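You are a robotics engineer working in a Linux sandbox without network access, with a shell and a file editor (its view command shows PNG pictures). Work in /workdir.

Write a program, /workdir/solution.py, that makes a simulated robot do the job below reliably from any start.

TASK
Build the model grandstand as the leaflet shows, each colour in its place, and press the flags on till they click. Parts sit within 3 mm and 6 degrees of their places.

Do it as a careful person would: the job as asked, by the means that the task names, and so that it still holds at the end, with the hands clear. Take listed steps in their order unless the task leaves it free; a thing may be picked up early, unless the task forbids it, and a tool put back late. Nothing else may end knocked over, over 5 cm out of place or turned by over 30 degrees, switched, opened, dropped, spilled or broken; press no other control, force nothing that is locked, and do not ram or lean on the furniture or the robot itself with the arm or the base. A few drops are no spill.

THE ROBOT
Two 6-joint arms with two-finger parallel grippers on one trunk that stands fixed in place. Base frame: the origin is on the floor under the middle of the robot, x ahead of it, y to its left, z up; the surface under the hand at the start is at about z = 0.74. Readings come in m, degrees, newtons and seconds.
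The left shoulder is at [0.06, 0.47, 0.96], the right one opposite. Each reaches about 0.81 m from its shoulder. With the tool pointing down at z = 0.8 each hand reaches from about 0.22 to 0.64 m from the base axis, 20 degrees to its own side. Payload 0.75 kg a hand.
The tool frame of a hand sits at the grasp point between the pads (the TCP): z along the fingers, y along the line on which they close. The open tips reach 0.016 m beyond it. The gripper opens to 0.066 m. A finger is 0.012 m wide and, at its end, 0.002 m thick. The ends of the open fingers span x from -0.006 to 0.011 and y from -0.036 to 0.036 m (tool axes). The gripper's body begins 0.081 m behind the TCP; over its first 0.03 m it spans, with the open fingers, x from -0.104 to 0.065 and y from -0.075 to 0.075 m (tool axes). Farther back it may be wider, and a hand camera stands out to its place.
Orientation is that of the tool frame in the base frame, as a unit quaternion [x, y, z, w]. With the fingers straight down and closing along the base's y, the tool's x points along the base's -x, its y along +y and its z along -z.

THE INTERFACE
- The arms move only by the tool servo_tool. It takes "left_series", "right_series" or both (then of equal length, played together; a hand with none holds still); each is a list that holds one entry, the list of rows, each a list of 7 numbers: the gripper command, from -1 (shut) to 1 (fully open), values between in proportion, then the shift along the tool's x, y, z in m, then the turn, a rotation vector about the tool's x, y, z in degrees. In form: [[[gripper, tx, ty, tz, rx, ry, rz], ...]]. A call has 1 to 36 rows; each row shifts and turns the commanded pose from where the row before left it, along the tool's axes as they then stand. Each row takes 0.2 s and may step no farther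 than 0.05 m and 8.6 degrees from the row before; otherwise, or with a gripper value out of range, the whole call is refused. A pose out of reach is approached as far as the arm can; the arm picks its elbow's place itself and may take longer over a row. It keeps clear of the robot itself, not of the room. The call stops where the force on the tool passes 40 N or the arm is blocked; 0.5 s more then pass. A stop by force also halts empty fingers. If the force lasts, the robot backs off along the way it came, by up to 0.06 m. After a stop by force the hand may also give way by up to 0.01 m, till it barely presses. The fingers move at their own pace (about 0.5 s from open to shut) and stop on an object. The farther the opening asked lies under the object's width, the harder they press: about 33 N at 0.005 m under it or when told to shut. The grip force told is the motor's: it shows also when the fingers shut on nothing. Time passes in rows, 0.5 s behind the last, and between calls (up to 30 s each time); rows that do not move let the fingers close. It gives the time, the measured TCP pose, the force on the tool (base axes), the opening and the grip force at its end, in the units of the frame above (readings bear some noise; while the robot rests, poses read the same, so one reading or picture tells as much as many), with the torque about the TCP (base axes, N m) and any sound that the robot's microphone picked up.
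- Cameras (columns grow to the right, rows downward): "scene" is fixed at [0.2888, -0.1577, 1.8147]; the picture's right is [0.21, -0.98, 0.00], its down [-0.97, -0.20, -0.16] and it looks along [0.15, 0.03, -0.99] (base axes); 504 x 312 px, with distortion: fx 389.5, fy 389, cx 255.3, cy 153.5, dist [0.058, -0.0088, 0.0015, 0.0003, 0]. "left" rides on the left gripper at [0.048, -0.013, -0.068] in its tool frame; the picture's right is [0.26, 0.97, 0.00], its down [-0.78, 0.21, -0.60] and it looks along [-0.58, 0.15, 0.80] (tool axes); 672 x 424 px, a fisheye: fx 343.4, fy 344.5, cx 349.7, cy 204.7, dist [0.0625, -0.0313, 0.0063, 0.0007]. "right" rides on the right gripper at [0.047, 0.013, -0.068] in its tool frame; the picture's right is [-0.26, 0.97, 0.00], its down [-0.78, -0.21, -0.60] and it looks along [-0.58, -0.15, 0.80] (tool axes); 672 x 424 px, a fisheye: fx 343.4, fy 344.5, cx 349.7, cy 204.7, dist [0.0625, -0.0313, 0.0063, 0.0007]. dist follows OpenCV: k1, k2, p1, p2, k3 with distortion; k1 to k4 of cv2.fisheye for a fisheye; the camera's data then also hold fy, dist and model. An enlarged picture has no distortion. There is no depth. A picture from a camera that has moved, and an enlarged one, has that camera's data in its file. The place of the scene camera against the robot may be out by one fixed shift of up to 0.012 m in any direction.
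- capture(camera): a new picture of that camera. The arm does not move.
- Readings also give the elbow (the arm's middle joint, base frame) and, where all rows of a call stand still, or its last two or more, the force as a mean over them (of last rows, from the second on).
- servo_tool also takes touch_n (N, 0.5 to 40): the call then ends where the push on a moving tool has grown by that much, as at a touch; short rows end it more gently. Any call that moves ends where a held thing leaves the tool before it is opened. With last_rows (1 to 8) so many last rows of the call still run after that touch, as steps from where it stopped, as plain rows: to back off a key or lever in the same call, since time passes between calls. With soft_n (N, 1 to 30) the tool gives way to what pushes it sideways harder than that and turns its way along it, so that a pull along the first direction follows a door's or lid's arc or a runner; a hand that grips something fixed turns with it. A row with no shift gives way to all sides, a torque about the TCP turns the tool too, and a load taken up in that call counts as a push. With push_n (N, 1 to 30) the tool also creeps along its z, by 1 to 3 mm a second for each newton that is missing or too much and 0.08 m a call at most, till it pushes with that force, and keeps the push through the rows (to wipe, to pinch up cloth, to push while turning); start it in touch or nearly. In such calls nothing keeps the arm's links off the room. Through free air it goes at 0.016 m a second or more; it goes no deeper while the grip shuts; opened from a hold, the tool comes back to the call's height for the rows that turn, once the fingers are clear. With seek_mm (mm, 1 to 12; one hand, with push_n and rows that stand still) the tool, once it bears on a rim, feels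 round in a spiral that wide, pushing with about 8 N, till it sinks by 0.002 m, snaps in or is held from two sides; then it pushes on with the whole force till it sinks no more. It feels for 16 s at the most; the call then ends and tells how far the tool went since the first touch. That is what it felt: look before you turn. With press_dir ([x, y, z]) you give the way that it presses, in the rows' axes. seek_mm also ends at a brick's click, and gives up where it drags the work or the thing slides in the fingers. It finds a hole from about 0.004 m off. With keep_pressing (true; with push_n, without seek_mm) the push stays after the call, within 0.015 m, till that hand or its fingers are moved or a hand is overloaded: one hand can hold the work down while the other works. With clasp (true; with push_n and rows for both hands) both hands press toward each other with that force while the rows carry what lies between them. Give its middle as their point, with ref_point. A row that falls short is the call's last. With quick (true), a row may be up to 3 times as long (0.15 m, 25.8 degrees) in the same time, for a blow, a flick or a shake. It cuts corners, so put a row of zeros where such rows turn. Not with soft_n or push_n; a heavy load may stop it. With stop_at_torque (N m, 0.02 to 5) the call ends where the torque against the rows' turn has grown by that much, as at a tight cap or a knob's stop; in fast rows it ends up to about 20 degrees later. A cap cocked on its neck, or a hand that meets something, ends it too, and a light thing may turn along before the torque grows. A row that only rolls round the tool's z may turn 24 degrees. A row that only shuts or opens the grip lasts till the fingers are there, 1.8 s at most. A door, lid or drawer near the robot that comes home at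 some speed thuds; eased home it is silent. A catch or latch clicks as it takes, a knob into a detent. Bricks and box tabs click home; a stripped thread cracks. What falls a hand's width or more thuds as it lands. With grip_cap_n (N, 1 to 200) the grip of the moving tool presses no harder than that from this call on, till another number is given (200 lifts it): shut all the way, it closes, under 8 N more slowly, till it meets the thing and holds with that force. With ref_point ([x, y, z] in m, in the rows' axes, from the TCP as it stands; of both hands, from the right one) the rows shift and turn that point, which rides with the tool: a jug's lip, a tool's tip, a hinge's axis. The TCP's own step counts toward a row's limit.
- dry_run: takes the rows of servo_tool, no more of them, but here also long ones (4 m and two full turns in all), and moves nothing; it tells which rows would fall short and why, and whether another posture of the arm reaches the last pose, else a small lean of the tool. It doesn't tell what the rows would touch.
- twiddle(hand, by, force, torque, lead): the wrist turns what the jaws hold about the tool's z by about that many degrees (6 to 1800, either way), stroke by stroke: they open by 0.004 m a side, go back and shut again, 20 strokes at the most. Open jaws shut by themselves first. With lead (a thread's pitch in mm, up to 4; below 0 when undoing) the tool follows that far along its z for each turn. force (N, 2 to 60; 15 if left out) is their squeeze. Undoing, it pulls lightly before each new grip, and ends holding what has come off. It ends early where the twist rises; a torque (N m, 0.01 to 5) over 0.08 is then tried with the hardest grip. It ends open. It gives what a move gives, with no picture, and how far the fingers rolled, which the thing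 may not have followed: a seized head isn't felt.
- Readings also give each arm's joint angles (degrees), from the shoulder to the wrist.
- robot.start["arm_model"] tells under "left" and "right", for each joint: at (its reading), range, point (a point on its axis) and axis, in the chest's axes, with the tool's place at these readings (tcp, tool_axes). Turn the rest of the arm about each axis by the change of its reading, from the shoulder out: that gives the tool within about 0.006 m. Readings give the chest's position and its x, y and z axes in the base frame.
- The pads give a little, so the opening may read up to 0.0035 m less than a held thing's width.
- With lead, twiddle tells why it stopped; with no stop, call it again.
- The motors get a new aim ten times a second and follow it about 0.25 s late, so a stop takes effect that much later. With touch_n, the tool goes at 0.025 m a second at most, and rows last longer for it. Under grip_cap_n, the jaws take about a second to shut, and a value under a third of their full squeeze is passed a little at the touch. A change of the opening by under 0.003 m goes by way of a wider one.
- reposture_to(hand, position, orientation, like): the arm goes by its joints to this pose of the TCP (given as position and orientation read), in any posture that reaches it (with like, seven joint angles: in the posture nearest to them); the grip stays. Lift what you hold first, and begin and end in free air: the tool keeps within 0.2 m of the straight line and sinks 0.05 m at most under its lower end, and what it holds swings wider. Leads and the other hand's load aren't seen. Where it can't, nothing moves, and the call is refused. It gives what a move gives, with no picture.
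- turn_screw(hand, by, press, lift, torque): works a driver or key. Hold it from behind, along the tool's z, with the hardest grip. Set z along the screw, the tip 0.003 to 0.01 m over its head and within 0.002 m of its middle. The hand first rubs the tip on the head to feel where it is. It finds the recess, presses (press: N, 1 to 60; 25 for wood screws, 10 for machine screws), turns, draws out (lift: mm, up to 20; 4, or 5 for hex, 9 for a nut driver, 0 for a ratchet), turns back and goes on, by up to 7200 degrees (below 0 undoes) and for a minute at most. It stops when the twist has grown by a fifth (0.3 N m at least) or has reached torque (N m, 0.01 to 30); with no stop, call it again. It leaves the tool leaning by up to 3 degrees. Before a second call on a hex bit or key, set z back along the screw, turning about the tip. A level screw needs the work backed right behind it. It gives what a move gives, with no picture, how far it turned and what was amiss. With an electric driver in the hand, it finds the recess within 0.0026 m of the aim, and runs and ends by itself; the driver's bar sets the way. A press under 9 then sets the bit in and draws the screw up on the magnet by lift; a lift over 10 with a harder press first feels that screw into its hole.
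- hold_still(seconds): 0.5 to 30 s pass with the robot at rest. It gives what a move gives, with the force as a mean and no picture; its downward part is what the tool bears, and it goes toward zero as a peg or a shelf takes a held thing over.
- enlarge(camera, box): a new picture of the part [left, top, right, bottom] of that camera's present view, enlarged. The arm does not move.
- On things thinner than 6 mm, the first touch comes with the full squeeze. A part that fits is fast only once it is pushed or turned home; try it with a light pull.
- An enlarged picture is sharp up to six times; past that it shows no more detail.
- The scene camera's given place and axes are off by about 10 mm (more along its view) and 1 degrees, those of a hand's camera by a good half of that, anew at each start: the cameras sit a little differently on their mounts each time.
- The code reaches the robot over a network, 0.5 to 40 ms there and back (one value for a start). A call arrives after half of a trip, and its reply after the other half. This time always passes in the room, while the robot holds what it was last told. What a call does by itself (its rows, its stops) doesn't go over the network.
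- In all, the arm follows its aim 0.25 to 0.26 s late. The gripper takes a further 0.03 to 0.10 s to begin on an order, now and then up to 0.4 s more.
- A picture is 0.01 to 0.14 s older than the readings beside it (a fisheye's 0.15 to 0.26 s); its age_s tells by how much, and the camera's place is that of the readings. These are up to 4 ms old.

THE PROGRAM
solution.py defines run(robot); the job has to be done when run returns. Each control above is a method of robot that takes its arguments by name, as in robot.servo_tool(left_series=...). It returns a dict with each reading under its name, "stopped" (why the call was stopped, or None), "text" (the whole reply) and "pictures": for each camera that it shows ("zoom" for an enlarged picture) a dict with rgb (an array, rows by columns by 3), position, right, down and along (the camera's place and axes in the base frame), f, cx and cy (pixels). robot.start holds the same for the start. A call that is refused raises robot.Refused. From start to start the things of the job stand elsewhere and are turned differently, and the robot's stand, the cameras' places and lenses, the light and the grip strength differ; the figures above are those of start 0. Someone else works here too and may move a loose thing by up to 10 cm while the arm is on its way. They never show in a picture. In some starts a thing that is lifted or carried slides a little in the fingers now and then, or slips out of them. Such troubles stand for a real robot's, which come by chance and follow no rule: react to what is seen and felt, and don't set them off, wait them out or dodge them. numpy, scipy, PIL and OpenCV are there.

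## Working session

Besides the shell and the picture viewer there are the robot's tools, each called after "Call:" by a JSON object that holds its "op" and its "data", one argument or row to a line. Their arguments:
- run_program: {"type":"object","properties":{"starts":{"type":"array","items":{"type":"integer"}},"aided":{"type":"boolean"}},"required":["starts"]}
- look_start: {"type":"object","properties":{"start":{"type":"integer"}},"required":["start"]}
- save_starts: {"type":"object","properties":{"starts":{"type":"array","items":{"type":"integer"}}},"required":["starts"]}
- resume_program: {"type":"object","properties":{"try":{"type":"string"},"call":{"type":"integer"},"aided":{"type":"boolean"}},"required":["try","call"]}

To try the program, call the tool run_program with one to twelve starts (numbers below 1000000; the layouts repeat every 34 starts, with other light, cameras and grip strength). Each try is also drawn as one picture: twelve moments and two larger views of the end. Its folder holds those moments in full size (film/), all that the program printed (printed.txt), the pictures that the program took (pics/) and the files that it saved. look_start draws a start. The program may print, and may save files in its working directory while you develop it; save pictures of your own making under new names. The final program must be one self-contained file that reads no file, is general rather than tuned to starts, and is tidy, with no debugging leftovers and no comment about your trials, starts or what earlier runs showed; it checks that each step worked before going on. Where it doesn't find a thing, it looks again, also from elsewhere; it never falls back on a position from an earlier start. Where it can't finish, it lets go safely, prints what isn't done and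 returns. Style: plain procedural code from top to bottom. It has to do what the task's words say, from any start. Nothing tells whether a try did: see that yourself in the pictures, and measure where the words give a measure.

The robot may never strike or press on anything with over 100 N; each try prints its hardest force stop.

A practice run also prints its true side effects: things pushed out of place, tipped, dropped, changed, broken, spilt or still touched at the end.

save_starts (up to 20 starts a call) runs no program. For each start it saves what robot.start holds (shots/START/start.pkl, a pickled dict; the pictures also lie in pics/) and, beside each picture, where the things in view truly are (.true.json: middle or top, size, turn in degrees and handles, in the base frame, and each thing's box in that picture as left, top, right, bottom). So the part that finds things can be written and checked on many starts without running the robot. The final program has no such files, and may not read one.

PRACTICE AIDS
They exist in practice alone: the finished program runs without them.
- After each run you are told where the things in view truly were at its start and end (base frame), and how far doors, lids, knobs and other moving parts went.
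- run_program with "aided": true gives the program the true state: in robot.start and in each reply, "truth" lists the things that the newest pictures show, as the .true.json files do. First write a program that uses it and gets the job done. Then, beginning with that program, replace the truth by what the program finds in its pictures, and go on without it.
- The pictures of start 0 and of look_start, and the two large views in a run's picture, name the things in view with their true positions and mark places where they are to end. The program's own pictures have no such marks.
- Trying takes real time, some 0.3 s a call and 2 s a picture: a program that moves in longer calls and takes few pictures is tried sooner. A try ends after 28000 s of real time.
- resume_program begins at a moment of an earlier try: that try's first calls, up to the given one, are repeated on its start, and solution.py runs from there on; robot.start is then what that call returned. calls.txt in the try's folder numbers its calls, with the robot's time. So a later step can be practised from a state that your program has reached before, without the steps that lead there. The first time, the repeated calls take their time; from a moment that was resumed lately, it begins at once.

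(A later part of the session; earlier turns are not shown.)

```bash
cd /workdir && cat src/a_geom.py src/b_fit.py src/c_arm.py
```

```text
"""Builds the model grandstand.

The hand cameras measure every part by fitting a model of its edges to their
pictures. Each part is gripped, brought over its place, lined up by sight, put
in by touch and checked by sight. Lengths are in metres, angles in degrees and
poses are 4 x 4 matrices.
"""
import functools
import itertools

import cv2
import numpy as np
from scipy import fft
from scipy.linalg import block_diag
from scipy.spatial import ConvexHull
from scipy.spatial.transform import Rotation

MM = 0.001
UP = np.array([0.0, 0.0, 1.0])
RANDOM = np.random.default_rng(0)


# ---------------------------------------------------------------- geometry

def pose(shift=(0, 0, 0), turn=(0, 0, 0)):
    """A pose from a shift and a rotation vector."""
    T = np.eye(4)
    T[:3, :3] = Rotation.from_rotvec(np.radians(turn)).as_matrix()
    T[:3, 3] = shift
    return T


def inv(T):
    out = np.eye(4)
    out[:3, :3] = T[:3, :3].T
    out[:3, 3] = -T[:3, :3].T @ T[:3, 3]
    return out


def moved(T, points):
    return np.asarray(points) @ T[:3, :3].T + T[:3, 3]


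def swept(Ts, points):
    """The points as each of many poses carries them."""
    return points @ np.swapaxes(Ts[:, :3, :3], 1, 2) + Ts[:, None, :3, 3]


def raised(T, height):
    T = np.array(T)
    T[..., 2, 3] += height
    return T


def turn_of(T):
    return Rotation.from_matrix(T[:3, :3]).as_rotvec(degrees=True)


def twist_of(T):
    """Shift and rotation vector (radians) of a pose, as six numbers."""
    return np.r_[T[:3, 3], np.radians(turn_of(T))]


def from_twist(x):
    return pose(x[:3], np.degrees(x[3:]))


def unit(v):
    v = np.asarray(v, float)
    return v / np.maximum(np.linalg.norm(v, axis=-1, keepdims=True), 1e-12)


def norm(v):
    return float(np.linalg.norm(v))


def spread(shift_mm, turn_deg):
    """Covariance of a twist, from its standard deviations."""
    return np.diag(np.r_[np.ones(3) * shift_mm * MM, np.radians(np.ones(3) * turn_deg)] ** 2)


def adjoint(T):
    """Carries a twist from the frame with the pose T into the frame around it."""
    A = np.zeros((6, 6))
    A[:3, :3] = A[3:, 3:] = T[:3, :3]
    A[:3, 3:] = np.cross(T[:3, 3], T[:3, :3].T).T
    return A


def need(condition, trouble):
    if not condition:
        raise RuntimeError(trouble)


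# ---------------------------------------------------------------- shapes

def solid(corners_mm):
    """A convex solid: its corners, its faces and its edges with the normals of their two faces."""
    corners = np.asarray(corners_mm, float) * MM
    hull = ConvexHull(corners)
    edges = []
    for i, face in enumerate(hull.simplices):
        for k, j in enumerate(hull.neighbors[i]):
            if j > i and hull.equations[i, :3] @ hull.equations[j, :3] < 0.9995:
                a, b = corners[np.delete(face, k)]
                edges.append((a, b, hull.equations[i, :3], hull.equations[j, :3]))
    _, first = np.unique(hull.equations.round(5) + 0.0, axis=0, return_index=True)
    corners = corners[hull.vertices]
    middle = (corners.min(0) + corners.max(0)) / 2
    return dict(corners=corners, planes=hull.equations[first], edges=edges, middle=middle,
                radius=np.linalg.norm(corners - middle, axis=1).max())


def ring(x, y, z, half_x, half_y):
    return [(x + i * half_x, y + j * half_y, z) for i, j in ((-1, -1), (1, -1), (1, 1), (-1, 1))]


def box(xs, ys, zs):
    return solid(list(itertools.product(xs, ys, zs)))


def column(x, y, levels):
    """A solid with the rectangular sections (z, half_x, half_y)."""
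    return solid([p for z, half_x, half_y in levels for p in ring(x, y, z, half_x, half_y)])


def lathe(x, y, levels, sides=20):
    """A solid with the round sections (z, radius)."""
    angles = np.arange(sides) * 2 * np.pi / sides
    return solid([(x + r * np.cos(a), y + r * np.sin(a), z) for z, r in levels for a in angles])


def loft(*sections):
    """A solid through the rectangles (z, xs, ys)."""
    return solid([(x, y, z) for z, xs, ys in sections for x in xs for y in ys])


def rounded(cores, radius):
    """The hull of balls around the cores."""
    ball = unit([d for d in itertools.product((-1, 0, 1), repeat=3) if any(d)])
    return solid((np.array(cores)[:, None] + radius * ball).reshape(-1, 3))


def pebble(xs, ys, zs, radius):
    return rounded(list(itertools.product(*[(min(v) + radius, max(v) - radius) for v in (xs, ys, zs)])), radius)


def placed(s, T, margin=0.0):
    """The solid at a pose, grown by a margin."""
    normals = s["planes"][:, :3] @ T[:3, :3].T
    return dict(corners=moved(T, s["corners"]), middle=moved(T, s["middle"]), radius=s["radius"] + 2 * margin,
                planes=np.c_[normals, s["planes"][:, 3] - normals @ T[:3, 3] - margin])


def skin_of(s, step):
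    """Points all over the solid's surface, corners first, about a step apart."""
    points = [s["corners"]]
    points += [np.linspace(a, b, int(np.ceil(norm(b - a) / step)) + 1) for a, b, _, _ in s["edges"]]
    for face in s["corners"][ConvexHull(s["corners"]).simplices]:
        n = int(3 * np.linalg.norm(face - face[[1, 2, 0]], axis=1).max() / step) + 1
        points.append(np.array([(i, j, n - i - j) for i in range(n) for j in range(n - i)]) @ face / n)
    left, kept = np.concatenate(points), []
    while len(left):
        kept.append(left[0])
        left = left[np.linalg.norm(left - left[0], axis=1) > (0.4 if len(kept) <= len(s["corners"]) else 0.8) * step]
    return np.array(kept)


def rim(x, y, z, half_x, half_y):
    """The four edges of a hole in a level face, each with the way to its dark side."""
    corners = np.array(ring(x, y, z, half_x, half_y)) * MM
    ends = np.roll(corners, -1, axis=0)
    return [(a, b, np.cross(UP, unit(b - a))) for a, b in zip(corners, ends)]


def make_model(solids, marks=()):
    """Points along all outer edges of the solids and along the marks on their level faces."""
    lines = [(a, b, n1, n2, np.zeros(3), i) for i, s in enumerate(solids) for a, b, n1, n2 in s["edges"]]
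    lines += [(a, b, UP, UP, dark, -1) for a, b, dark in marks]
    rows = []
    for a, b, n1, n2, dark, owner in lines:
        count = max(1, round(min(norm(b - a) / MM * 1.5, 4 * np.sqrt(norm(b - a) / MM))))
        for t in (np.arange(count) + 0.5) / count:
            rows.append(np.r_[a + t * (b - a), unit(b - a), n1, n2, dark, owner])
    rows = np.array(rows)
    keep = np.ones(len(rows), bool)
    for i, s in enumerate(solids):
        others = (rows[:, 15] != i) & (rows[:, 15] >= 0)
        for n in (rows[:, 6:9], rows[:, 9:12]):
            keep &= ~(others & (depth_in(s, rows[:, :3] + n * 0.05 * MM) > -0.01 * MM))
    rows = rows[keep]
    crease = (rows[:, 15] < 0) | (np.sum(rows[:, 6:9] * rows[:, 9:12], 1) < 0.6)
    return dict(solids=solids, at=rows[:, :3], way=rows[:, 3:6], n1=rows[:, 6:9], n2=rows[:, 9:12],
                dark=rows[:, 12:15], crease=crease)


def depth_in(s, points):
    """How deep the points lie in a solid; outside it, minus a lower bound of their distance."""
    return -(points @ s["planes"][:, :3].T + s["planes"][:, 3]).max(-1)


def shaded(solids, eye, points, margin=0.0):
    """Which of the points the solids, grown by the margin, hide from the eye."""
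    hidden = np.zeros(len(points), bool)
    rays = points - eye
    length = np.linalg.norm(rays, axis=1)
    rays = rays / length[:, None]
    for s in solids:
        offset = s["middle"] - eye
        near = np.flatnonzero(~hidden & (offset @ offset - (rays @ offset) ** 2 < (s["radius"] + 2 * abs(margin)) ** 2))
        if len(near):
            start = s["planes"][:, :3] @ eye + s["planes"][:, 3] - margin
            rate = rays[near] @ s["planes"][:, :3].T
            t = -start / np.where(np.abs(rate) < 1e-9, 1e-9, rate)
            enter = np.maximum(np.where(rate < 0, t, 0).max(1), 0)
            leave = np.where(rate >= 0, t, 9).min(1)
            hidden[near] = enter < np.minimum(leave, length[near])
    return hidden


# ---------------------------------------------------------------- pictures

def to_pixels(pic, P):
    """Pixels of points given in the camera's frame."""
    x, y, z = P[..., 0], P[..., 1], P[..., 2]
    if pic.get("model") == "fisheye":
        r = np.maximum(np.hypot(x, y), 1e-9)
        angle = np.minimum(np.arctan2(r, z), 1.5)
        k, a2 = pic["dist"], angle * angle
        scale = angle * (1 + a2 * (k[0] + a2 * (k[1] + a2 * (k[2] + a2 * k[3])))) / r
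    else:
        scale = 1 / np.maximum(z, 1e-3)
    return np.stack([pic["f"] * x * scale + pic["cx"], pic.get("fy", pic["f"]) * y * scale + pic["cy"]], -1) - 0.5


def to_rays(pic, uv):
    """Unit rays, in the camera's frame, through the pixels."""
    x = (uv[..., 0] + 0.5 - pic["cx"]) / pic["f"]
    y = (uv[..., 1] + 0.5 - pic["cy"]) / pic.get("fy", pic["f"])
    if pic.get("model") != "fisheye":
        return unit(np.stack([x, y, np.ones_like(x)], -1))
    r = np.maximum(np.hypot(x, y), 1e-9)
    k, angle = pic["dist"], r
    for _ in range(8):
        a2 = angle * angle
        angle = r / (1 + a2 * (k[0] + a2 * (k[1] + a2 * (k[2] + a2 * k[3]))))
    return np.stack([x / r * np.sin(angle), y / r * np.sin(angle), np.cos(angle)], -1)


def in_picture(pic, uv, border):
    height, width = pic["rgb"].shape[:2]
    return (uv[..., 0] > border) & (uv[..., 0] < width - 1 - border) & (uv[..., 1] > border) & (uv[..., 1] < height - 1 - border)


def sample(image, uv):
    """The image's values at an (n, m, 2) array of pixels."""
    uv = uv.astype(np.float32)
    return cv2.remap(image, uv[..., 0], uv[..., 1], cv2.INTER_LINEAR, borderMode=cv2.BORDER_REPLICATE)


# ---------------------------------------------------------------- fitting models to pictures

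WAYS = 12


def smooth(pic):
    if "smooth" not in pic:
        pic["smooth"] = cv2.GaussianBlur(pic["rgb"].astype(np.float32), (0, 0), 0.8)
    return pic["smooth"]


def edge_maps(pic, level):
    """How much each pixel, or its neighbourhood of 2 ** level pixels, looks like an edge of each direction."""
    maps = pic.setdefault("edge maps", {})
    if not maps:
        image = cv2.GaussianBlur(smooth(pic), (0, 0), 0.7)
        gx, gy = cv2.Sobel(image, -1, 1, 0, scale=0.125), cv2.Sobel(image, -1, 0, 1, scale=0.125)
        ones = np.ones((1, 3), np.float32)
        xx, yy, xy = cv2.transform(gx * gx, ones), cv2.transform(gy * gy, ones), cv2.transform(gx * gy, ones)
        size, angle = cv2.cartToPolar(xx - yy, 2 * xy)
        size = size / (size + np.float32(30))
        cos, sin = size * np.cos(angle), size * np.sin(angle)
        full = []
        for k in range(WAYS):
            c, s = np.float32(np.cos(2 * np.pi * k / WAYS)), np.float32(np.sin(2 * np.pi * k / WAYS))
            full.append(np.clip((cos * c + sin * s - 0.6 * size) * 640, 0, 255).astype(np.uint8))
        maps[0] = np.array(full)
    if level not in maps:
        finer = edge_maps(pic, level - 1)
        wide = [cv2.addWeighted(cv2.dilate(m, np.ones((3, 3), np.uint8)), 0.6, m, 0.4, 0) for m in finer]
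        maps[level] = np.array([cv2.pyrDown(m) for m in wide])
    return maps[level]


def darkness(pic, level=0):
    maps = pic.setdefault("dark maps", {})
    if level not in maps:
        maps[level] = cv2.pyrDown(darkness(pic, level - 1)) if level else np.clip(np.log(110 / (smooth(pic).max(-1) + 5)), 0, 1)
    return maps[level]


def visible_edges(view, model, T, most):
    """The edge points that show in the view (picture, camera pose, solids in the way) if the model has the pose T."""
    pic, camera, blockers = view
    eye = moved(inv(T), camera[:3, 3])
    to_eye = unit(eye - model["at"])
    f1, f2 = np.sum(to_eye * model["n1"], 1), np.sum(to_eye * model["n2"], 1)
    contour = (f1 > 0) != (f2 > 0)
    P = moved(inv(camera) @ T, model["at"])
    shows = contour | (model["crease"] & (np.minimum(f1, f2) > 0.12))
    shows &= (P[:, 2] > 0.01) & in_picture(pic, to_pixels(pic, P), 3) & (np.abs(np.sum(to_eye * model["way"], 1)) < 0.97)
    ids = np.flatnonzero(shows)
    ids = ids[np.linspace(0, len(ids) - 1, min(len(ids), 3 * most)).astype(int)]
    ids = ids[~shaded(model["solids"], eye, model["at"][ids], -0.1 * MM)]
    ids = ids[~shaded(blockers, camera[:3, 3], moved(T, model["at"][ids] + 1.5 * MM * to_eye[ids]))]
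    ids = ids[np.linspace(0, len(ids) - 1, min(len(ids), most)).astype(int)]
    return ids, contour[ids]


def outline(view, model, T, ids, contour):
    """The pixels of edge points, their outward normals, and how they move with a twist of the model."""
    pic, M = view[0], inv(view[1]) @ T
    at = model["at"][ids]
    P = moved(M, at)
    uv = to_pixels(pic, P)
    D = np.stack([(to_pixels(pic, P + 1e-5 * axis) - uv) / 1e-5 for axis in M[:3, :3].T], -1)
    normal = unit(np.einsum("nij,nj->ni", D, model["way"][ids]))[:, ::-1] * (1, -1)
    inward = np.where(contour[:, None], -unit(model["n1"][ids] + model["n2"][ids]), model["dark"][ids])
    normal *= np.where(np.einsum("ni,nij,nj->n", normal, D, inward) > 0, -1, 1)[:, None]
    return dict(uv=uv, normal=normal, J=np.concatenate([D, np.cross(at[:, None], D)], -1),
                signed=model["dark"][ids].any(1), noise=np.hypot(0.45, 0.1 * MM * pic["f"] / np.linalg.norm(P, axis=1)))


def edge_offsets(pic, seen, reach, black):
    """For each outline point, how far off along its normal the likeliest edge lies, and how clear it is."""
    steps = np.arange(-reach - 1, reach + 1.01, 0.5)
    line = seen["uv"][:, None] + steps[:, None] * seen["normal"][:, None]
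    side = (seen["normal"][:, ::-1] * (1, -1))[:, None]
    profile = sum(sample(smooth(pic), line + k * side) for k in (-1.2, 0, 1.2)) / 3
    change = profile[:, 2:] - profile[:, :-2]
    size = np.where(seen["signed"][:, None] & (change.sum(-1) < 0), 0, np.linalg.norm(change, axis=-1))
    if black:
        dark = sample(darkness(pic), line)
        size *= np.clip(0.5 + 10 * (dark[:, :-2] - dark[:, 2:]), 0.1, 1)
    before, middle, after = size[:, :-2], size[:, 1:-1], size[:, 2:]
    clear = middle ** 2 / (middle ** 2 + 40) * (middle >= before) * (middle > after)
    merit = clear * np.sqrt(middle / (size.max(1, keepdims=True) + 1e-6)) * np.exp(-(steps[2:-2] / reach) ** 2)
    best = merit.argmax(1)
    pick = np.arange(len(best)), best
    shift = 0.25 * (before[pick] - after[pick]) / np.minimum(before[pick] - 2 * middle[pick] + after[pick], -1e-6)
    return steps[2:-2][best] + np.clip(shift, -0.25, 0.25), clear[pick]


def refine(view, model, T, cov, now, reaches, most):
    """Draws the model from the pose `now` onto the nearest edges; T and cov are what was believed before."""
    ids, contour = visible_edges(view, model, now, most)
    if len(ids) < 12:
        return dict(pose=T, cov=cov, score=0.0, count=len(ids), strain=0.0)
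    prior = np.linalg.inv(cov)
    for reach in reaches:
        seen = outline(view, model, now, ids, contour)
        reach = round(reach * max(1, np.median(seen["noise"]) / 0.7))
        offset, clear = edge_offsets(view[0], seen, reach, "black" in model)
        J = np.einsum("ni,nij->nj", seen["normal"], seen["J"])
        gap, x = twist_of(inv(now) @ T), np.zeros(6)
        share = min(0.5, 40 / len(ids)) / seen["noise"] ** 2
        for width in reach * np.array([1, 0.7, 0.5, 0.35, 0.35]):
            w = clear * share / (1 + ((offset - J @ x) / width) ** 2) ** 2
            info = J.T @ (J * w[:, None]) + prior
            x = np.linalg.solve(info, J.T @ (w * offset) + prior @ gap)
        now = now @ from_twist(x)
    match = clear * np.exp(-((offset - J @ x) / (2.2 * seen["noise"])) ** 2)
    gap = twist_of(inv(now) @ T)
    return dict(pose=now, cov=np.linalg.inv(info), score=match.mean(), count=len(ids), strain=gap @ prior @ gap)


def search(view, model, T, cov, tries=1500, keep=3):
    """The poses within the prior that best cover edges of the picture, by annealed sampling."""
    ids, contour = visible_edges(view, model, T, 160)
    if len(ids) < 12:
        return []
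    pic, seen, root = view[0], outline(view, model, T, ids, contour), np.linalg.cholesky(cov)
    G = (seen["J"] @ root).reshape(-1, 6)
    gains, axes = np.linalg.eigh(G.T @ G / len(ids))
    gains = np.sqrt(np.maximum(gains, 1e-9))
    if gains.max() < 0.7:
        return []
    root, G = root @ axes, (G @ axes).astype(np.float32)
    way = np.round(np.arctan2(seen["normal"][:, 1], seen["normal"][:, 0]) / np.pi * WAYS).astype(int) % WAYS
    Z = RANDOM.normal(size=(2 * tries, 6))
    for stage, level in enumerate(np.repeat(np.arange(int(np.clip(np.log2(gains.max() / 2), 0, 3)), -1, -1), 2)):
        if stage:
            Z = Z[RANDOM.choice(len(Z), tries, p=chance)]
            Z = Z + RANDOM.normal(size=Z.shape) * np.minimum(2.0 ** level / gains, 0.5) * RANDOM.uniform(0.1, 1, (tries, 1))
        maps = edge_maps(pic, level)
        uv = ((Z.astype(np.float32) @ G.T).reshape(len(Z), -1, 2) + seen["uv"].astype(np.float32)) / 2 ** level
        u, v = np.moveaxis(np.clip((uv + 0.5).astype(int), 0, np.array(maps.shape[:0:-1]) - 1), -1, 0)
        merit = maps[way, v, u].mean(1) / 255 - 0.004 * np.sum(Z * Z, 1)
        if "black" in model:
            dark, out = darkness(pic, level), 1.5 * seen["normal"]
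            merit += 2 * (sample(dark, uv - out) - sample(dark, uv + out)).mean(1)
        chance = 1 / (np.argsort(np.argsort(-merit)) + 0.02 * tries) ** 2
        chance /= chance.sum()
    found = []
    for z in Z[np.argsort(-merit)[:tries // 2]]:
        if len(found) < keep and all(norm((z - other) * gains) > 3 for other in found):
            found.append(z)
    return [T @ from_twist(root @ z) for z in found]


def fit(view, model, T, cov, around=None):
    """The pose of the model, known roughly as T with the covariance cov, that best matches the view."""
    around = cov if around is None else around
    rough = [refine(view, model, T, around, start, (4, 2), 200) for start in [T] + search(view, model, T, around)]
    best = max(rough, key=lambda r: r["score"] - 0.003 * r["strain"])
    return refine(view, model, T, cov, best["pose"], (3, 2, 2), 500)


# ---------------------------------------------------------------- the arms

def about(axis, degrees):
    """Rotation matrices about the x, y or z axis (0, 1, 2)."""
    angle = np.radians(degrees)
    R = np.zeros(np.shape(angle) + (3, 3))
    i, j = (axis + 1) % 3, (axis + 2) % 3
    R[..., axis, axis] = 1
    R[..., i, i] = R[..., j, j] = np.cos(angle)
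    R[..., j, i], R[..., i, j] = np.sin(angle), -np.sin(angle)
    return R


def poses(rotations, shifts):
    T = np.zeros(np.broadcast_shapes(rotations.shape[:-2], np.shape(shifts)[:-1]) + (4, 4))
    T[..., :3, :3], T[..., :3, 3], T[..., 3, 3] = rotations, shifts, 1
    return T


def tool_reading(reply, name):
    return poses(Rotation.from_quat(reply[name + "_orientation"]).as_matrix(), reply[name + "_position"])


def camera_reading(pic):
    return poses(Rotation.from_matrix(np.c_[pic["right"], pic["down"], pic["along"]]).as_matrix(), pic["position"])


def arm_build(start, name):
    """The lengths and limits of an arm."""
    model = start["arm_model"][name]
    points = np.array(model["point"] + [model["tcp"]])
    upper = points[3] - points[1]
    outward = np.cross(model["axis"][1], UP)
    return dict(name=name, side=model["axis"][0][2], shoulder=points[1] + start["chest position"],
                upper=norm(upper), bend=np.degrees(np.arctan2(upper @ outward, upper[2])) - model["at"][1],
                fore=norm(points[5] - points[3]), stem=norm(points[7] - points[5]),
                limits=np.delete(model["range"], 2, axis=0))


def forward(arm, q):
    """Tool poses, elbows, wrists and the axes of the four loaded joints, for joint angles."""
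    q = np.asarray(q, float) * (arm["side"], 1, 1, arm["side"], 1, arm["side"])
    waist = about(2, q[..., 0])
    fore = waist @ about(1, q[..., 1] + q[..., 2])
    rolled = fore @ about(2, q[..., 3])
    tool = rolled @ about(1, q[..., 4]) @ about(2, q[..., 5])
    elbow = arm["shoulder"] + arm["upper"] * (waist @ about(1, q[..., 1] + arm["bend"]))[..., 2]
    wrist = elbow + arm["fore"] * fore[..., 2]
    axes = waist[..., 1], waist[..., 1], arm["side"] * fore[..., 2], rolled[..., 1]
    return poses(tool, wrist + arm["stem"] * tool[..., 2]), elbow, wrist, axes


def joints_for(arm, T):
    """Joint angles for tool poses, and by how many degrees they keep off the arm's limits."""
    reach = T[..., :3, 3] - arm["stem"] * T[..., :3, 2] - arm["shoulder"]
    out, far = np.hypot(reach[..., 0], reach[..., 1]), np.linalg.norm(reach, axis=-1)
    a, b = arm["upper"], arm["fore"]
    waist = np.degrees(np.arctan2(reach[..., 1], reach[..., 0]))
    line = np.degrees(np.arctan2(out, reach[..., 2]))
    upper = line - np.degrees(np.arccos(np.clip((a * a + far * far - b * b) / (2 * a * far), -1, 1)))
    fore = line + np.degrees(np.arccos(np.clip((b * b + far * far - a * a) / (2 * b * far), -1, 1)))
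    R = np.swapaxes(about(2, waist) @ about(1, fore), -1, -2) @ T[..., :3, :3]
    roll = np.degrees(np.arctan2(R[..., 1, 2], R[..., 0, 2]))
    pitch = np.degrees(np.arccos(np.clip(R[..., 2, 2], -1, 1)))
    spin = np.degrees(np.arctan2(R[..., 2, 1], -R[..., 2, 0]))
    side, lift = arm["side"], upper - arm["bend"]
    q = np.stack([side * waist, lift, fore - lift, side * roll, pitch, side * spin], -1)
    room = np.minimum(q - arm["limits"][:, 0], arm["limits"][:, 1] - q).min(-1) - 4
    return q, np.minimum.reduce([room, fore - upper - 14, pitch - 12, 110 - np.abs(roll), (out - 0.15) * 200])


def joint_errors(arm, q, errors):
    """By how much the joints truly stand off their readings: an offset, and a sag under the arm's weight."""
    T, elbow, wrist, axes = forward(arm, q)
    levers = (wrist - arm["shoulder"]) / 0.4, (wrist - elbow) / 0.3, T[..., :3, 2], T[..., :3, 2]
    sag = np.zeros(np.shape(q))
    sag[..., 1:5] = errors[9:] * np.stack([np.cross(lever, axis)[..., 2] for lever, axis in zip(levers, axes)], -1)
    return errors[3:9] + sag


def true_tool(arm, errors):
    """Where the tool truly is, if the arm has these errors: a shift of its root (3), offsets (6) and sags (4)."""
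    return pose(errors[:3]) @ forward(arm, arm["joints"] + joint_errors(arm, arm["joints"], errors))[0]


def readings_for(arm, T):
    """The joint readings at which the tool truly has the poses T."""
    q = joints_for(arm, pose(-arm["errors"][:3]) @ T @ inv(arm["hand"]["local"]))[0]
    return q - joint_errors(arm, q - joint_errors(arm, q, arm["errors"]), arm["errors"])


def droop(arm, q):
    """How far the commands must lie off the joints to bear the arm's weight."""
    out = np.zeros(np.shape(q))
    out[..., 1] = -1.2 * np.sin(np.radians(q[..., 1] + arm["bend"]))
    out[..., 2] = -0.5 * np.sin(np.radians(q[..., 1] + q[..., 2]))
    return out
```

```bash
cd /workdir && cat src/d_parts.py src/e_world.py
```

```text
# ---------------------------------------------------------------- the gripper (mm, tool axes)

PAD = np.array([3.2, 0, 12]) * MM
GAP = 4 * MM
OPEN = 66 * MM


@functools.cache
def gripper():
    """The shut gripper in pieces: each with its solid, the side to which it opens and the step of its skin."""
    pieces = []
    for side in (-1, 1):
        sections = [(z, xs, side * np.array(ys)) for z, xs, ys in (
            (16, (-1.7, 8.2), (0, 1.8)), (-2, (-8.2, 11.9), (1.7, 9.7)),
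            (-38, (-21, 19), (5.2, 25.5)), (-75, (-27, 19.5), (8, 28.5)))]
        pieces += [(loft(*sections[k:k + 2]), side, step) for k, step in enumerate((4, 9, 14))]
        pieces.append((solid([(20 + 8.8 * np.cos(a), side * y, -50 + 8.8 * np.sin(a))
                              for a in np.arange(6) * np.pi / 3 for y in (6, 26)]), side, 14))
    body = (box((-34, 27), (-77, 77), (-100, -73)), box((27, 62), (-28, 28), (-115, -70)),
            box((-105, -34), (-30, 30), (-145, -81)), box((-38, 38), (-42, 42), (-240, -100)))
    return pieces + [(piece, 0, step) for piece, step in zip(body, (22, 22, 24, 34))]


@functools.cache
def gripper_skin():
    """For each piece of the shut gripper: points on it, the side to which it opens and the room that it needs."""
    return [(skin_of(piece, step * MM), side, (0.4 * step - 1.2) * MM) for piece, side, step in gripper()]


def finger_tips(width):
    """The outline of the finger tips, by which a camera finds its place on the hand."""
    half = width / 2 / MM
    model = make_model([loft((16, (-1.7, 8.2), side * (half + np.array([0, 1.8]))),
                             (-20, (-14.5, 15.4), side * (half + np.array([3.5, 17.6])))) for side in (-1, 1)])
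    keep = model["at"][:, 2] > -16 * MM
    model = {key: value if key == "solids" else value[keep] for key, value in model.items()}
    return dict(model, crease=np.zeros(keep.sum(), bool), black=True)


# ---------------------------------------------------------------- the kit (mm; x to the back, y to the left)

MAT, TABLE = -17.7, -23.7
SLOTS = (-80, 0, 80)
CORNERS = ((53, 113), (-53, 113), (53, -113), (-53, -113))
FRAME_STANDS = ((75, -180), (75, -232), (75, -284))
POST_STANDS = ((45, -345), (100, -345), (45, -397), (100, -397))
WALL_STAND = (-20, -290)
BOARD_STANDS = ((-82, -355), (-82, -220))
FRAME_SINK, WALL_SINK, BOARD_SINK, POST_SINK = 8, 14, 8, 14


def kit_shape():
    """The mat with the base plate and the stands of the parts; the origin is the middle of the plate's top."""
    stands = [(at, 45.3, 9.4, 7.4) for at in FRAME_STANDS] + [(at, 11.3, 11.3, 13.5) for at in POST_STANDS]
    stands += [(WALL_STAND, 8.3, 103.5, 19.5)] + [(at, 8.4, 52.4, 7.4) for at in BOARD_STANDS]
    solids = [box((-66, 66), (-126, 126), (MAT, 0)), box((-193, 133), (-428, 428), (TABLE, MAT - 0.15))]
    solids += [column(*at, [(z, half_x, half_y) for z in (MAT, MAT + height)]) for at, half_x, half_y, height in stands]
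    marks = [edge for y in SLOTS for edge in rim(0, y, 0, 39.2, 3.2)] + rim(53, 0, 0, 2.2, 97.2)
    marks += [edge for y in (-51, 51) for edge in rim(-53, y, 0, 2.2, 46.2)]
    marks += [edge for x, y in CORNERS for edge in rim(x, y, 0, 5.2, 5.2)]
    pegs = [column(-145, y, [(MAT, 4, 4), (MAT + 9, 4, 4)]) for y in (-324, -384)]
    return dict(make_model(solids, marks), bulk=solids + pegs)


def room_solids():
    """The table and the wall at its right end, around the kit's origin."""
    return [box((-225, 480), (-600, 600), (TABLE - 40, TABLE)), box((-900, 900), (-800, -603), (-100, 900))]


def leaflet_shape():
    """The sheet, with x up its face, and the dark picture in its corner; its bulk takes in its stand."""
    return dict(make_model([box((0, 297), (-210, 210), (-3, 0))], 3 * rim(45, -125.5, 0, 34, 66.5)),
                bulk=[box((-10, 305), (-218, 218), (-130, 8))])


def rests_of(solids, middle):
    """The poses in which a body can lie on the plane z = 0, with its middle over the origin."""
    weight = np.average([s["middle"] for s in solids], 0, [ConvexHull(s["corners"]).volume for s in solids])
    hull, rests = ConvexHull(np.concatenate([s["corners"] for s in solids])), []
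    heights = -hull.equations @ np.r_[weight, 1]
    for k in np.argsort(heights):
        down = hull.equations[k, :3]
        stable = (hull.equations @ np.r_[weight + heights[k] * down, 1]).max() < 0.02 * MM
        if stable and heights[k] < 3 * heights.min() + 3 * MM and all(down @ T[2, :3] > -0.9 for T in rests):
            R = Rotation.align_vectors([-UP], [down])[0].as_matrix()
            rests.append(poses(R, np.r_[-(R @ middle)[:2], -hull.equations[k, 3]]))
    return rests


def part_shape(solids, marks, bulk, pinches, hold, sink, turns=(0,), stands=False):
    """A part: its edges; its bulk, as solids with their paints; its pinches, as (xs, ys, zs, axis that the
    fingers close along, turn about z, cost); the best place to hold it with the distances that matter; how deep
    it sinks into its place; the turns about z that leave it the same; and whether it stands by itself."""
    shape = dict(make_model(solids, marks), bulk=[s for s, _ in bulk], paints=[paint for _, paint in bulk],
                 pinches=pinches, hold=np.array(hold) * MM, sink=sink * MM, turns=turns, stands=stands)
    corners = np.concatenate([s["corners"] for s in shape["bulk"]])
    middle = (corners.min(0) + corners.max(0)) / 2
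    radius = np.linalg.norm(corners - middle, axis=1).max()
    skin = np.concatenate([skin_of(s, 3 * MM + radius / 12) for s in shape["bulk"]])
    return dict(shape, corners=corners, middle=middle, radius=radius, skin=skin, rests=rests_of(shape["bulk"], middle),
                feet=corners[corners[:, 2] < 0.1 * MM])


def panel_shape(half_length, height, sink):
    faces = (-2, 2), (-half_length, half_length)
    panel = column(0, 0, [(0, 1, half_length - 1), (1.7, 2, half_length), (height, 2, half_length)])
    pinches = [(*faces, (sink + 2, height), 0, 0, 0)] + [(*faces, (0, height), 2, 0, 0)] * (height < 55)
    return part_shape([panel], [], [(box(*faces, (0, height)), "own")], pinches, ((0, 0, height - 12), (50, 40, 25)), sink)


def frame_shape():
    steps = ((-39, 28), (-13, 45), (13, 62))
    solids = [column(0, 0, [(0, 37.8, 1.8), (1.7, 39, 3), (28, 39, 3)]),
              box((-13, 39), (-3, 3), (28, 45)), box((13, 39), (-3, 3), (45, 62))]
    solids += [column(x + 13, 0, [(z, 4, 3), (z + 4.6, 4, 3), (z + 7, 2.4, 1.4)]) for x, z in steps]
    bulk = [(box((x, x + 26), (-3, 3), (0, z)), "own") for x, z in steps]
    bulk += [(box((x + 9, x + 17), (-3, 3), (z, z + 7)), "own") for x, z in steps]
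    pinches = [((x, 39), (-3, 3), (10, z), 1, 0, 0) for x, z in steps]
    pinches += [((x, x + 26), (-3, 3), (0, z + 7), 2, 0, 2) for x, z in steps[:2]] + [((-13, 39), (-3, 3), (28, 45), 0, 0, 2)]
    return part_shape(solids, [], bulk, pinches, ((0, 0, 28), (25, 25, 25)), FRAME_SINK)


def row_shape(peg):
    plank = (-12, 12), (-100, 100), (0, 8.8)
    solids = [box(*plank), column(0, peg, [(8.8, 2.5, 2.5), (14.1, 2.5, 2.5), (15.8, 1.3, 1.3)])]
    solids += [column(10.6, y, [(8.8, 1.2, 8.7), (18.2, 1.2, 8.7), (19, 0.5, 8)]) for y in range(-90, 100, 20)]
    marks = [edge for y in SLOTS for edge in rim(0, y, 8.8, 4.45, 3.45)]
    bulk = [(box(*plank), "own"), (box((9.4, 12), (-99, 99), (8.8, 19)), "own"),
            (box((-2.5, 2.5), (peg - 2.5, peg + 2.5), (8.8, 16)), "own")]
    return part_shape(solids, marks, bulk, [((-12, 12), (-72, 72), (0, 8.8), 0, 0, 0)], ((0, 0, 6), (50, 35, 10)), 7, stands=True)


def figure_shape():
    hips, torso = ((-6, 6), (-7, 7), (0, 8.8)), ((-4.5, 5.5), (-7.5, 7.5), (8.7, 21.8))
    head = [(25.2 + 4.2 * np.sin(a), 4.2 * np.cos(a)) for a in np.radians((-60, -20, 15, 50, 80))]
    solids = [pebble(*hips, 1.3), pebble(*torso, 2.4), lathe(0, 0, head, 12), box((-6.6, -2), (-2.9, 2.9), (26.1, 26.8))]
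    for side in (-1, 1):
        solids.append(pebble((-12, -4), (0.6 * side, 6.5 * side), (0.3, 6.3), 1.8))
        solids.append(rounded([(0, 6.4 * side, 18.7), (-7, 5 * side, 8.3)], 1.9))
    bulk = [(box(*hips), "navy"), (box((-12, -6), (-6.5, 6.5), (0, 6.3)), "navy"), (box(*torso), "own"),
            (lathe(0, 0, [(21.8, 3), (25, 4), (28.5, 2.5)], 6), "own")]
    pinches = [(*torso, 1, 0, 0), (*torso, 0, 0, 0.5), (*hips, 1, 0, 0.5)]
    return part_shape(solids, [], bulk, pinches, ((0.5, 0, 14), (8, 8, 8)), 7, stands=True)


def post_shape():
    solids = [column(0, 0, [(0, 3.8, 3.8), (1.8, 5, 5), (112, 5, 5)]),
              column(0, 0, [(112, 3, 3), (116.5, 3, 3), (121, 1.15, 1.15)])]
    shaft = (-5, 5), (-5, 5), (30, 112)
    bulk = [(box((-5, 5), (-5, 5), (0, 112)), "own"), (box((-3, 3), (-3, 3), (112, 121)), "own")]
    pinches = [(*shaft, 0, 0, 0), (*shaft, 1, 0, 0)]
    return part_shape(solids, [], bulk, pinches, ((0, 0, 85), (5, 5, 60)), POST_SINK, (0, 90, 180, 270))


def roof_shape():
    plate, sign = box((-63, 63), (-124, 124), (0, 4)), ((-8, 8), (-48, 48), (4, 26))
    pins = [lathe(0, y, [(4, 2.5), (11.3, 2.5), (13.1, 1.3)], 12) for y in (-81, 81)]
    marks = [edge for x, y in CORNERS for edge in rim(x, y, 4, 3.5, 3.5)]
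    bulk = [(plate, "own"), (box(*sign), "white")] + [(column(0, y, [(4, 2.5, 2.5), (13, 2.5, 2.5)]), "own") for y in (-81, 81)]
    return part_shape([plate, box(*sign)] + pins, marks, bulk, [(*sign, 0, 0, 0)], ((0, 0, 12), (20, 20, 15)), 9, (0, 180), True)


def flag_shape():
    cloth = box((-0.6, 0.6), (-25.6, -1.6), (37, 53))
    solids = [lathe(0, 0, [(0, 6.5), (12.9, 6.5)], 16), lathe(0, 0, [(12.9, 1.65), (54, 1.65)], 8), cloth]
    bulk = [(lathe(0, 0, [(0, 6.5), (13, 6.5)], 12), "own"), (box((-1.5, 1.5), (-1.5, 1.5), (13, 54)), "own"), (cloth, "own")]
    pinches = [((-6.5, 6.5), (-3.5, 3.5), (0, 13), 0, turn, 0) for turn in range(0, 180, 15)]
    return part_shape(solids, [], bulk, pinches, ((0, 0, 7), (4, 4, 6)), 9, stands=True)


# ---------------------------------------------------------------- what is believed about the world
# Every thing has a pose in its parent's frame. One Kalman filter holds the errors of all these poses and of the arms.

WOBBLE = spread(1.8, 0.45)
SNUG = spread(0.2, 0.5)


def add_thing(world, parent, local, cov, **fields):
    first = len(world["cov"])
    world["cov"] = block_diag(world["cov"], cov)
    thing = dict(parent=parent, local=local, slot=slice(first, first + len(cov)), gain=np.eye(6), **fields)
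    world["things"].append(thing)
    return thing


def place(thing):
    return thing["local"] if thing["parent"] is None else place(thing["parent"]) @ thing["local"]


def levers(world, thing):
    """The twist of a thing, in the robot's frame, per unit of each error."""
    H = np.zeros((6, len(world["cov"])))
    while thing is not None:
        H[:, thing["slot"]] = adjoint(place(thing)) @ thing["gain"]
        thing = thing["parent"]
    return H


def relative(world, thing, other):
    """The twist of a thing against another, in its own frame, per unit of each error."""
    return adjoint(inv(place(thing))) @ (levers(world, thing) - levers(world, other))


def loosen(world, thing, cov):
    world["cov"][thing["slot"], thing["slot"]] += cov


def assume(world, thing, parent, local, cov):
    """Gives a thing a new pose and forgets the old one."""
    thing.update(parent=parent, local=local)
    world["cov"][thing["slot"]] = world["cov"][:, thing["slot"]] = 0
    loosen(world, thing, cov)


def attach(world, thing, parent):
    """From now on the thing moves with another parent."""
    F = np.eye(len(world["cov"]))
    F[thing["slot"]] = relative(world, thing, parent)
    world["cov"] = F @ world["cov"] @ F.T
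    thing.update(local=inv(place(parent)) @ place(thing), parent=parent)


def spread_about(frame, shift_mm, turn_deg):
    """The covariance of a thing's twist, from standard deviations in a frame that has a pose in the thing's."""
    return adjoint(frame) @ spread(shift_mm, turn_deg) @ adjoint(frame).T


def locate(arm):
    """Sets the arm's pose, and how it depends on the arm's errors, from the joint readings."""
    arm["local"] = true_tool(arm, arm["errors"])
    steps = [inv(arm["local"]) @ true_tool(arm, arm["errors"] + step) for step in np.eye(13) * 1e-5]
    arm["gain"] = np.array([twist_of(step) for step in steps]).T / 1e-5


def note(world, arm, reply):
    """Takes in a reply. What the arm's errors don't explain about the hand's pose fades as it moves on."""
    before, hand = arm["local"], arm["hand"]
    arm["reading"] = tool_reading(reply, arm["name"])
    arm["joints"], arm["width"] = joints_for(arm, arm["reading"])[0], reply[arm["name"] + "_width"]
    locate(arm)
    step = inv(before) @ arm["local"]
    kept = np.exp(-norm(step[:3, 3]) / 0.25 - norm(turn_of(step)) / 60 - 0.002)
    hand["local"] = from_twist(kept * twist_of(hand["local"]))
    world["cov"][hand["slot"]] *= kept
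    world["cov"][:, hand["slot"]] *= kept
    loosen(world, hand, (1 - kept ** 2) * WOBBLE)


def add_arm(world, start, name):
    cov = np.diag(np.r_[[0.005] * 3, 1.0, 1.5, 1.5, 2.5, 2.5, 4, [0.7] * 4] ** 2)
    arm = add_thing(world, None, tool_reading(start, name), cov, errors=np.zeros(13), trim=np.zeros(6), grip=1.0,
                    held=None, **arm_build(start, name))
    mount = inv(tool_reading(start, name)) @ camera_reading(start["pictures"][name])
    arm["hand"] = add_thing(world, arm, np.eye(4), WOBBLE)
    arm["camera"] = add_thing(world, arm["hand"], mount, spread((4, 4, 8), 0.6), white=np.array([0.04, -0.09, 5.1]))
    note(world, arm, start)
    arm["command"] = forward(arm, arm["joints"] + droop(arm, arm["joints"]))[0]
    return arm


def add_parts(world):
    """The parts in the leaflet's order, each with its place, and with its stand where it has one."""
    kit, parts = world["kit"], []

    def add(name, shape, paint, support, goal, stand=None):
        local = pose(np.r_[stand or (0, 0), MAT] * MM)
        parts.append(add_thing(world, kit, local, spread((0.3, 0.3, 0.3), 1.0), name=name, shape=shape, paint=paint,
                               support=support, goal=pose(np.array(goal) * MM), known=bool(stand), built=False))
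        return parts[-1]

    frame, figure, post, flag = frame_shape(), figure_shape(), post_shape(), flag_shape()
    for y, stand, name in zip(SLOTS[::-1], FRAME_STANDS, ("left", "middle", "right")):
        add(name + " frame", frame, "wood", kit, (0, y, -FRAME_SINK), stand)
    pegs = (-40, 40, -20)
    rows = [add(paint + " row", row_shape(pegs[k]), paint, kit, (26 * k - 26, 0, 28 + 17 * k - FRAME_SINK))
            for k, paint in enumerate(("red", "white", "blue"))]
    for row, peg, paint in zip(rows, pegs, ("yellow", "green", "orange")):
        add(paint + " figure", figure, paint, row, (0, peg, 8.8))
    add("wall", panel_shape(97, 100, WALL_SINK), "teal", kit, (53, 0, -WALL_SINK), WALL_STAND)
    for paint, y, stand in zip(("yellow", "green"), (51, -51), BOARD_STANDS):
        add(paint + " board", panel_shape(46, 32, BOARD_SINK), paint, kit, (-53, y, -BOARD_SINK), stand)
    for corner, stand, name in zip(CORNERS, POST_STANDS, ("back left", "front left", "back right", "front right")):
        add(name + " post", post, "white", kit, (*corner, -POST_SINK), stand)
    roof = add("roof", roof_shape(), "red", kit, (0, 0, 112 - POST_SINK))
    for y, name in ((81, "left"), (-81, "right")):
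        add(name + " flag", flag, "white", roof, (0, y, 4))
    return parts


def make_world(robot):
    world = dict(robot=robot, cov=np.zeros((0, 0)), things=[], room=room_solids(),
                 trunk=box((-150, 168), (-560, 560), (600, 890)), link=box((-38, 38), (-38, 38), (-30, 330)))
    world["arms"] = [add_arm(world, robot.start, name) for name in ("left", "right")]
    world["kit"] = add_thing(world, None, pose((0, 0, 0.74 - TABLE * MM)), np.zeros((6, 6)),
                             name="kit", shape=kit_shape(), known=False)
    world["parts"] = add_parts(world)
    world["leaflet"] = add_thing(world, world["kit"], pose(np.array([180, 0, TABLE + 2]) * MM, (0, -62, 0)), np.zeros((6, 6)),
                                 name="leaflet", shape=leaflet_shape(), known=True)
    return world


def other_arm(world, arm):
    return world["arms"][arm is world["arms"][0]]


def gripper_solids(T, width, margin=0.0):
    return [placed(piece, T @ pose((0, side * width / 2, 0)), margin) for piece, side, _ in gripper()]


def arm_solids(world, arm, T, margin=0.0):
    """The gripper and the two links of an arm whose tool has the pose T."""
    _, elbow, wrist, axes = forward(arm, joints_for(arm, T)[0])
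    solids = gripper_solids(T, arm["width"], margin)
    for a, b in ((arm["shoulder"], elbow), (elbow, wrist)):
        z = unit(b - a)
        solids.append(placed(world["link"], poses(np.c_[np.cross(axes[0], z), axes[0], z], a), margin))
    return solids


def obstacles(world, *without):
    """All that is known to stand around, the arms apart."""
    if not world["kit"]["known"]:
        return [world["trunk"], box((150, 900), (-700, 700), (700, 880))]
    solids = [world["trunk"]] + [placed(s, place(world["kit"])) for s in world["room"]]
    for thing in [world["kit"], world["leaflet"]] + world["parts"]:
        if thing["known"] and not any(thing is other for other in without):
            T = place(thing)
            solids += [placed(s, T) for s in thing["shape"]["bulk"]]
    return solids


# ---------------------------------------------------------------- looking

def take_picture(world, arm, point=None, half=None):
    """A picture by the arm's camera: whole, or enlarged to about `half` on all sides of a point."""
    if point is None:
        pic = world["robot"].capture(camera=arm["name"])["pictures"][arm["name"]]
    else:
        whole, P = world["robot"].start["pictures"][arm["name"]], moved(inv(place(arm["camera"])), point)
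        size = np.array(whole["rgb"].shape[1::-1])
        half = np.clip(half / norm(P) * whole["f"], 45, size[1] / 2 - 1)
        middle = np.clip(to_pixels(whole, P), half, size - half)
        frame = [int(v) for v in np.r_[middle - half, middle + half]]
        pic = world["robot"].enlarge(camera=arm["name"], box=frame)["pictures"]["zoom"]
    return dict(pic, camera=arm["camera"])


def view_of(world, pic, thing):
    """The picture, its camera's pose, and what may hide the thing in it."""
    floor = place(world["kit"])[2, 3] + (MAT + 2) * MM
    blockers = [s for s in obstacles(world, thing) if world["kit"]["known"] and s["corners"][:, 2].max() > floor]
    for arm in world["arms"]:
        if pic["camera"] is arm["camera"]:
            blockers += gripper_solids(place(arm["hand"]), arm["width"], 0.7 * MM)[:8]
        else:
            blockers += arm_solids(world, arm, place(arm["hand"]), 1.5 * MM)
    return pic, place(pic["camera"]), blockers


def match(world, thing, pic, around=None):
    """Fits the thing to the picture, within what is believed about its pose and the camera's."""
    H = relative(world, thing, pic["camera"])
    prior = H @ world["cov"] @ H.T + spread(0.04, 0.02)
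    result = fit(view_of(world, pic, thing), thing["shape"], place(thing), prior, around)
    return dict(result, H=H, prior=prior, seen=inv(place(pic["camera"])) @ result["pose"])


def learn(world, thing, camera, result):
    """The Kalman update by a fit."""
    gain = world["cov"] @ result["H"].T @ np.linalg.inv(result["prior"])
    for _ in range(2):
        change = gain @ twist_of(inv(place(thing)) @ place(camera) @ result["seen"])
        for other in world["things"]:
            if "errors" in other:
                other["errors"] = other["errors"] + change[other["slot"]]
                locate(other)
            else:
                other["local"] = other["local"] @ from_twist(change[other["slot"]])
    cov = world["cov"] - gain @ (result["prior"] - result["cov"]) @ gain.T
    world["cov"] = (cov + cov.T) / 2


def observe(world, thing, pic, doubt=None, doubted=None):
    """Measures a thing in a picture. If it fits badly, it is tried with more doubt about its pose, or about
    another thing's. Gives how well it fits, from 0 to 1, or None where too little of it shows."""
    result = match(world, thing, pic)
    if result["count"] < 30:
        return None
    if doubt is not None and (result["score"] < 0.6 or result["strain"] > 25):
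        cov = world["cov"].copy()
        loosen(world, doubted or thing, doubt)
        again = match(world, thing, pic)
        if again["count"] >= 30 and again["score"] - 0.003 * again["strain"] > max(0.4, result["score"] - 0.003 * result["strain"] + 0.04):
            result = again
        else:
            world["cov"] = cov
    if result["score"] > 0.4:
        learn(world, thing, pic["camera"], result)
    return result["score"]


def observe_kit(world, pic):
    return observe(world, world["kit"], pic, spread(5, 1.2), pic["camera"]["parent"])


def observe_fingers(world, arm, pic):
    """Finds the camera's place on the hand from the outline of the open fingers."""
    hand, camera = arm["hand"], arm["camera"]
    H = relative(world, hand, camera)
    prior = H @ world["cov"] @ H.T + spread((0.7, 0.2, 0.7), 0.2)
    result = fit((pic, place(camera), []), finger_tips(arm["width"]), place(hand), prior)
    if result["score"] > 0.5:
        learn(world, hand, camera, dict(result, H=H, prior=prior, seen=inv(place(camera)) @ result["pose"]))
    return result["score"] > 0.5
```

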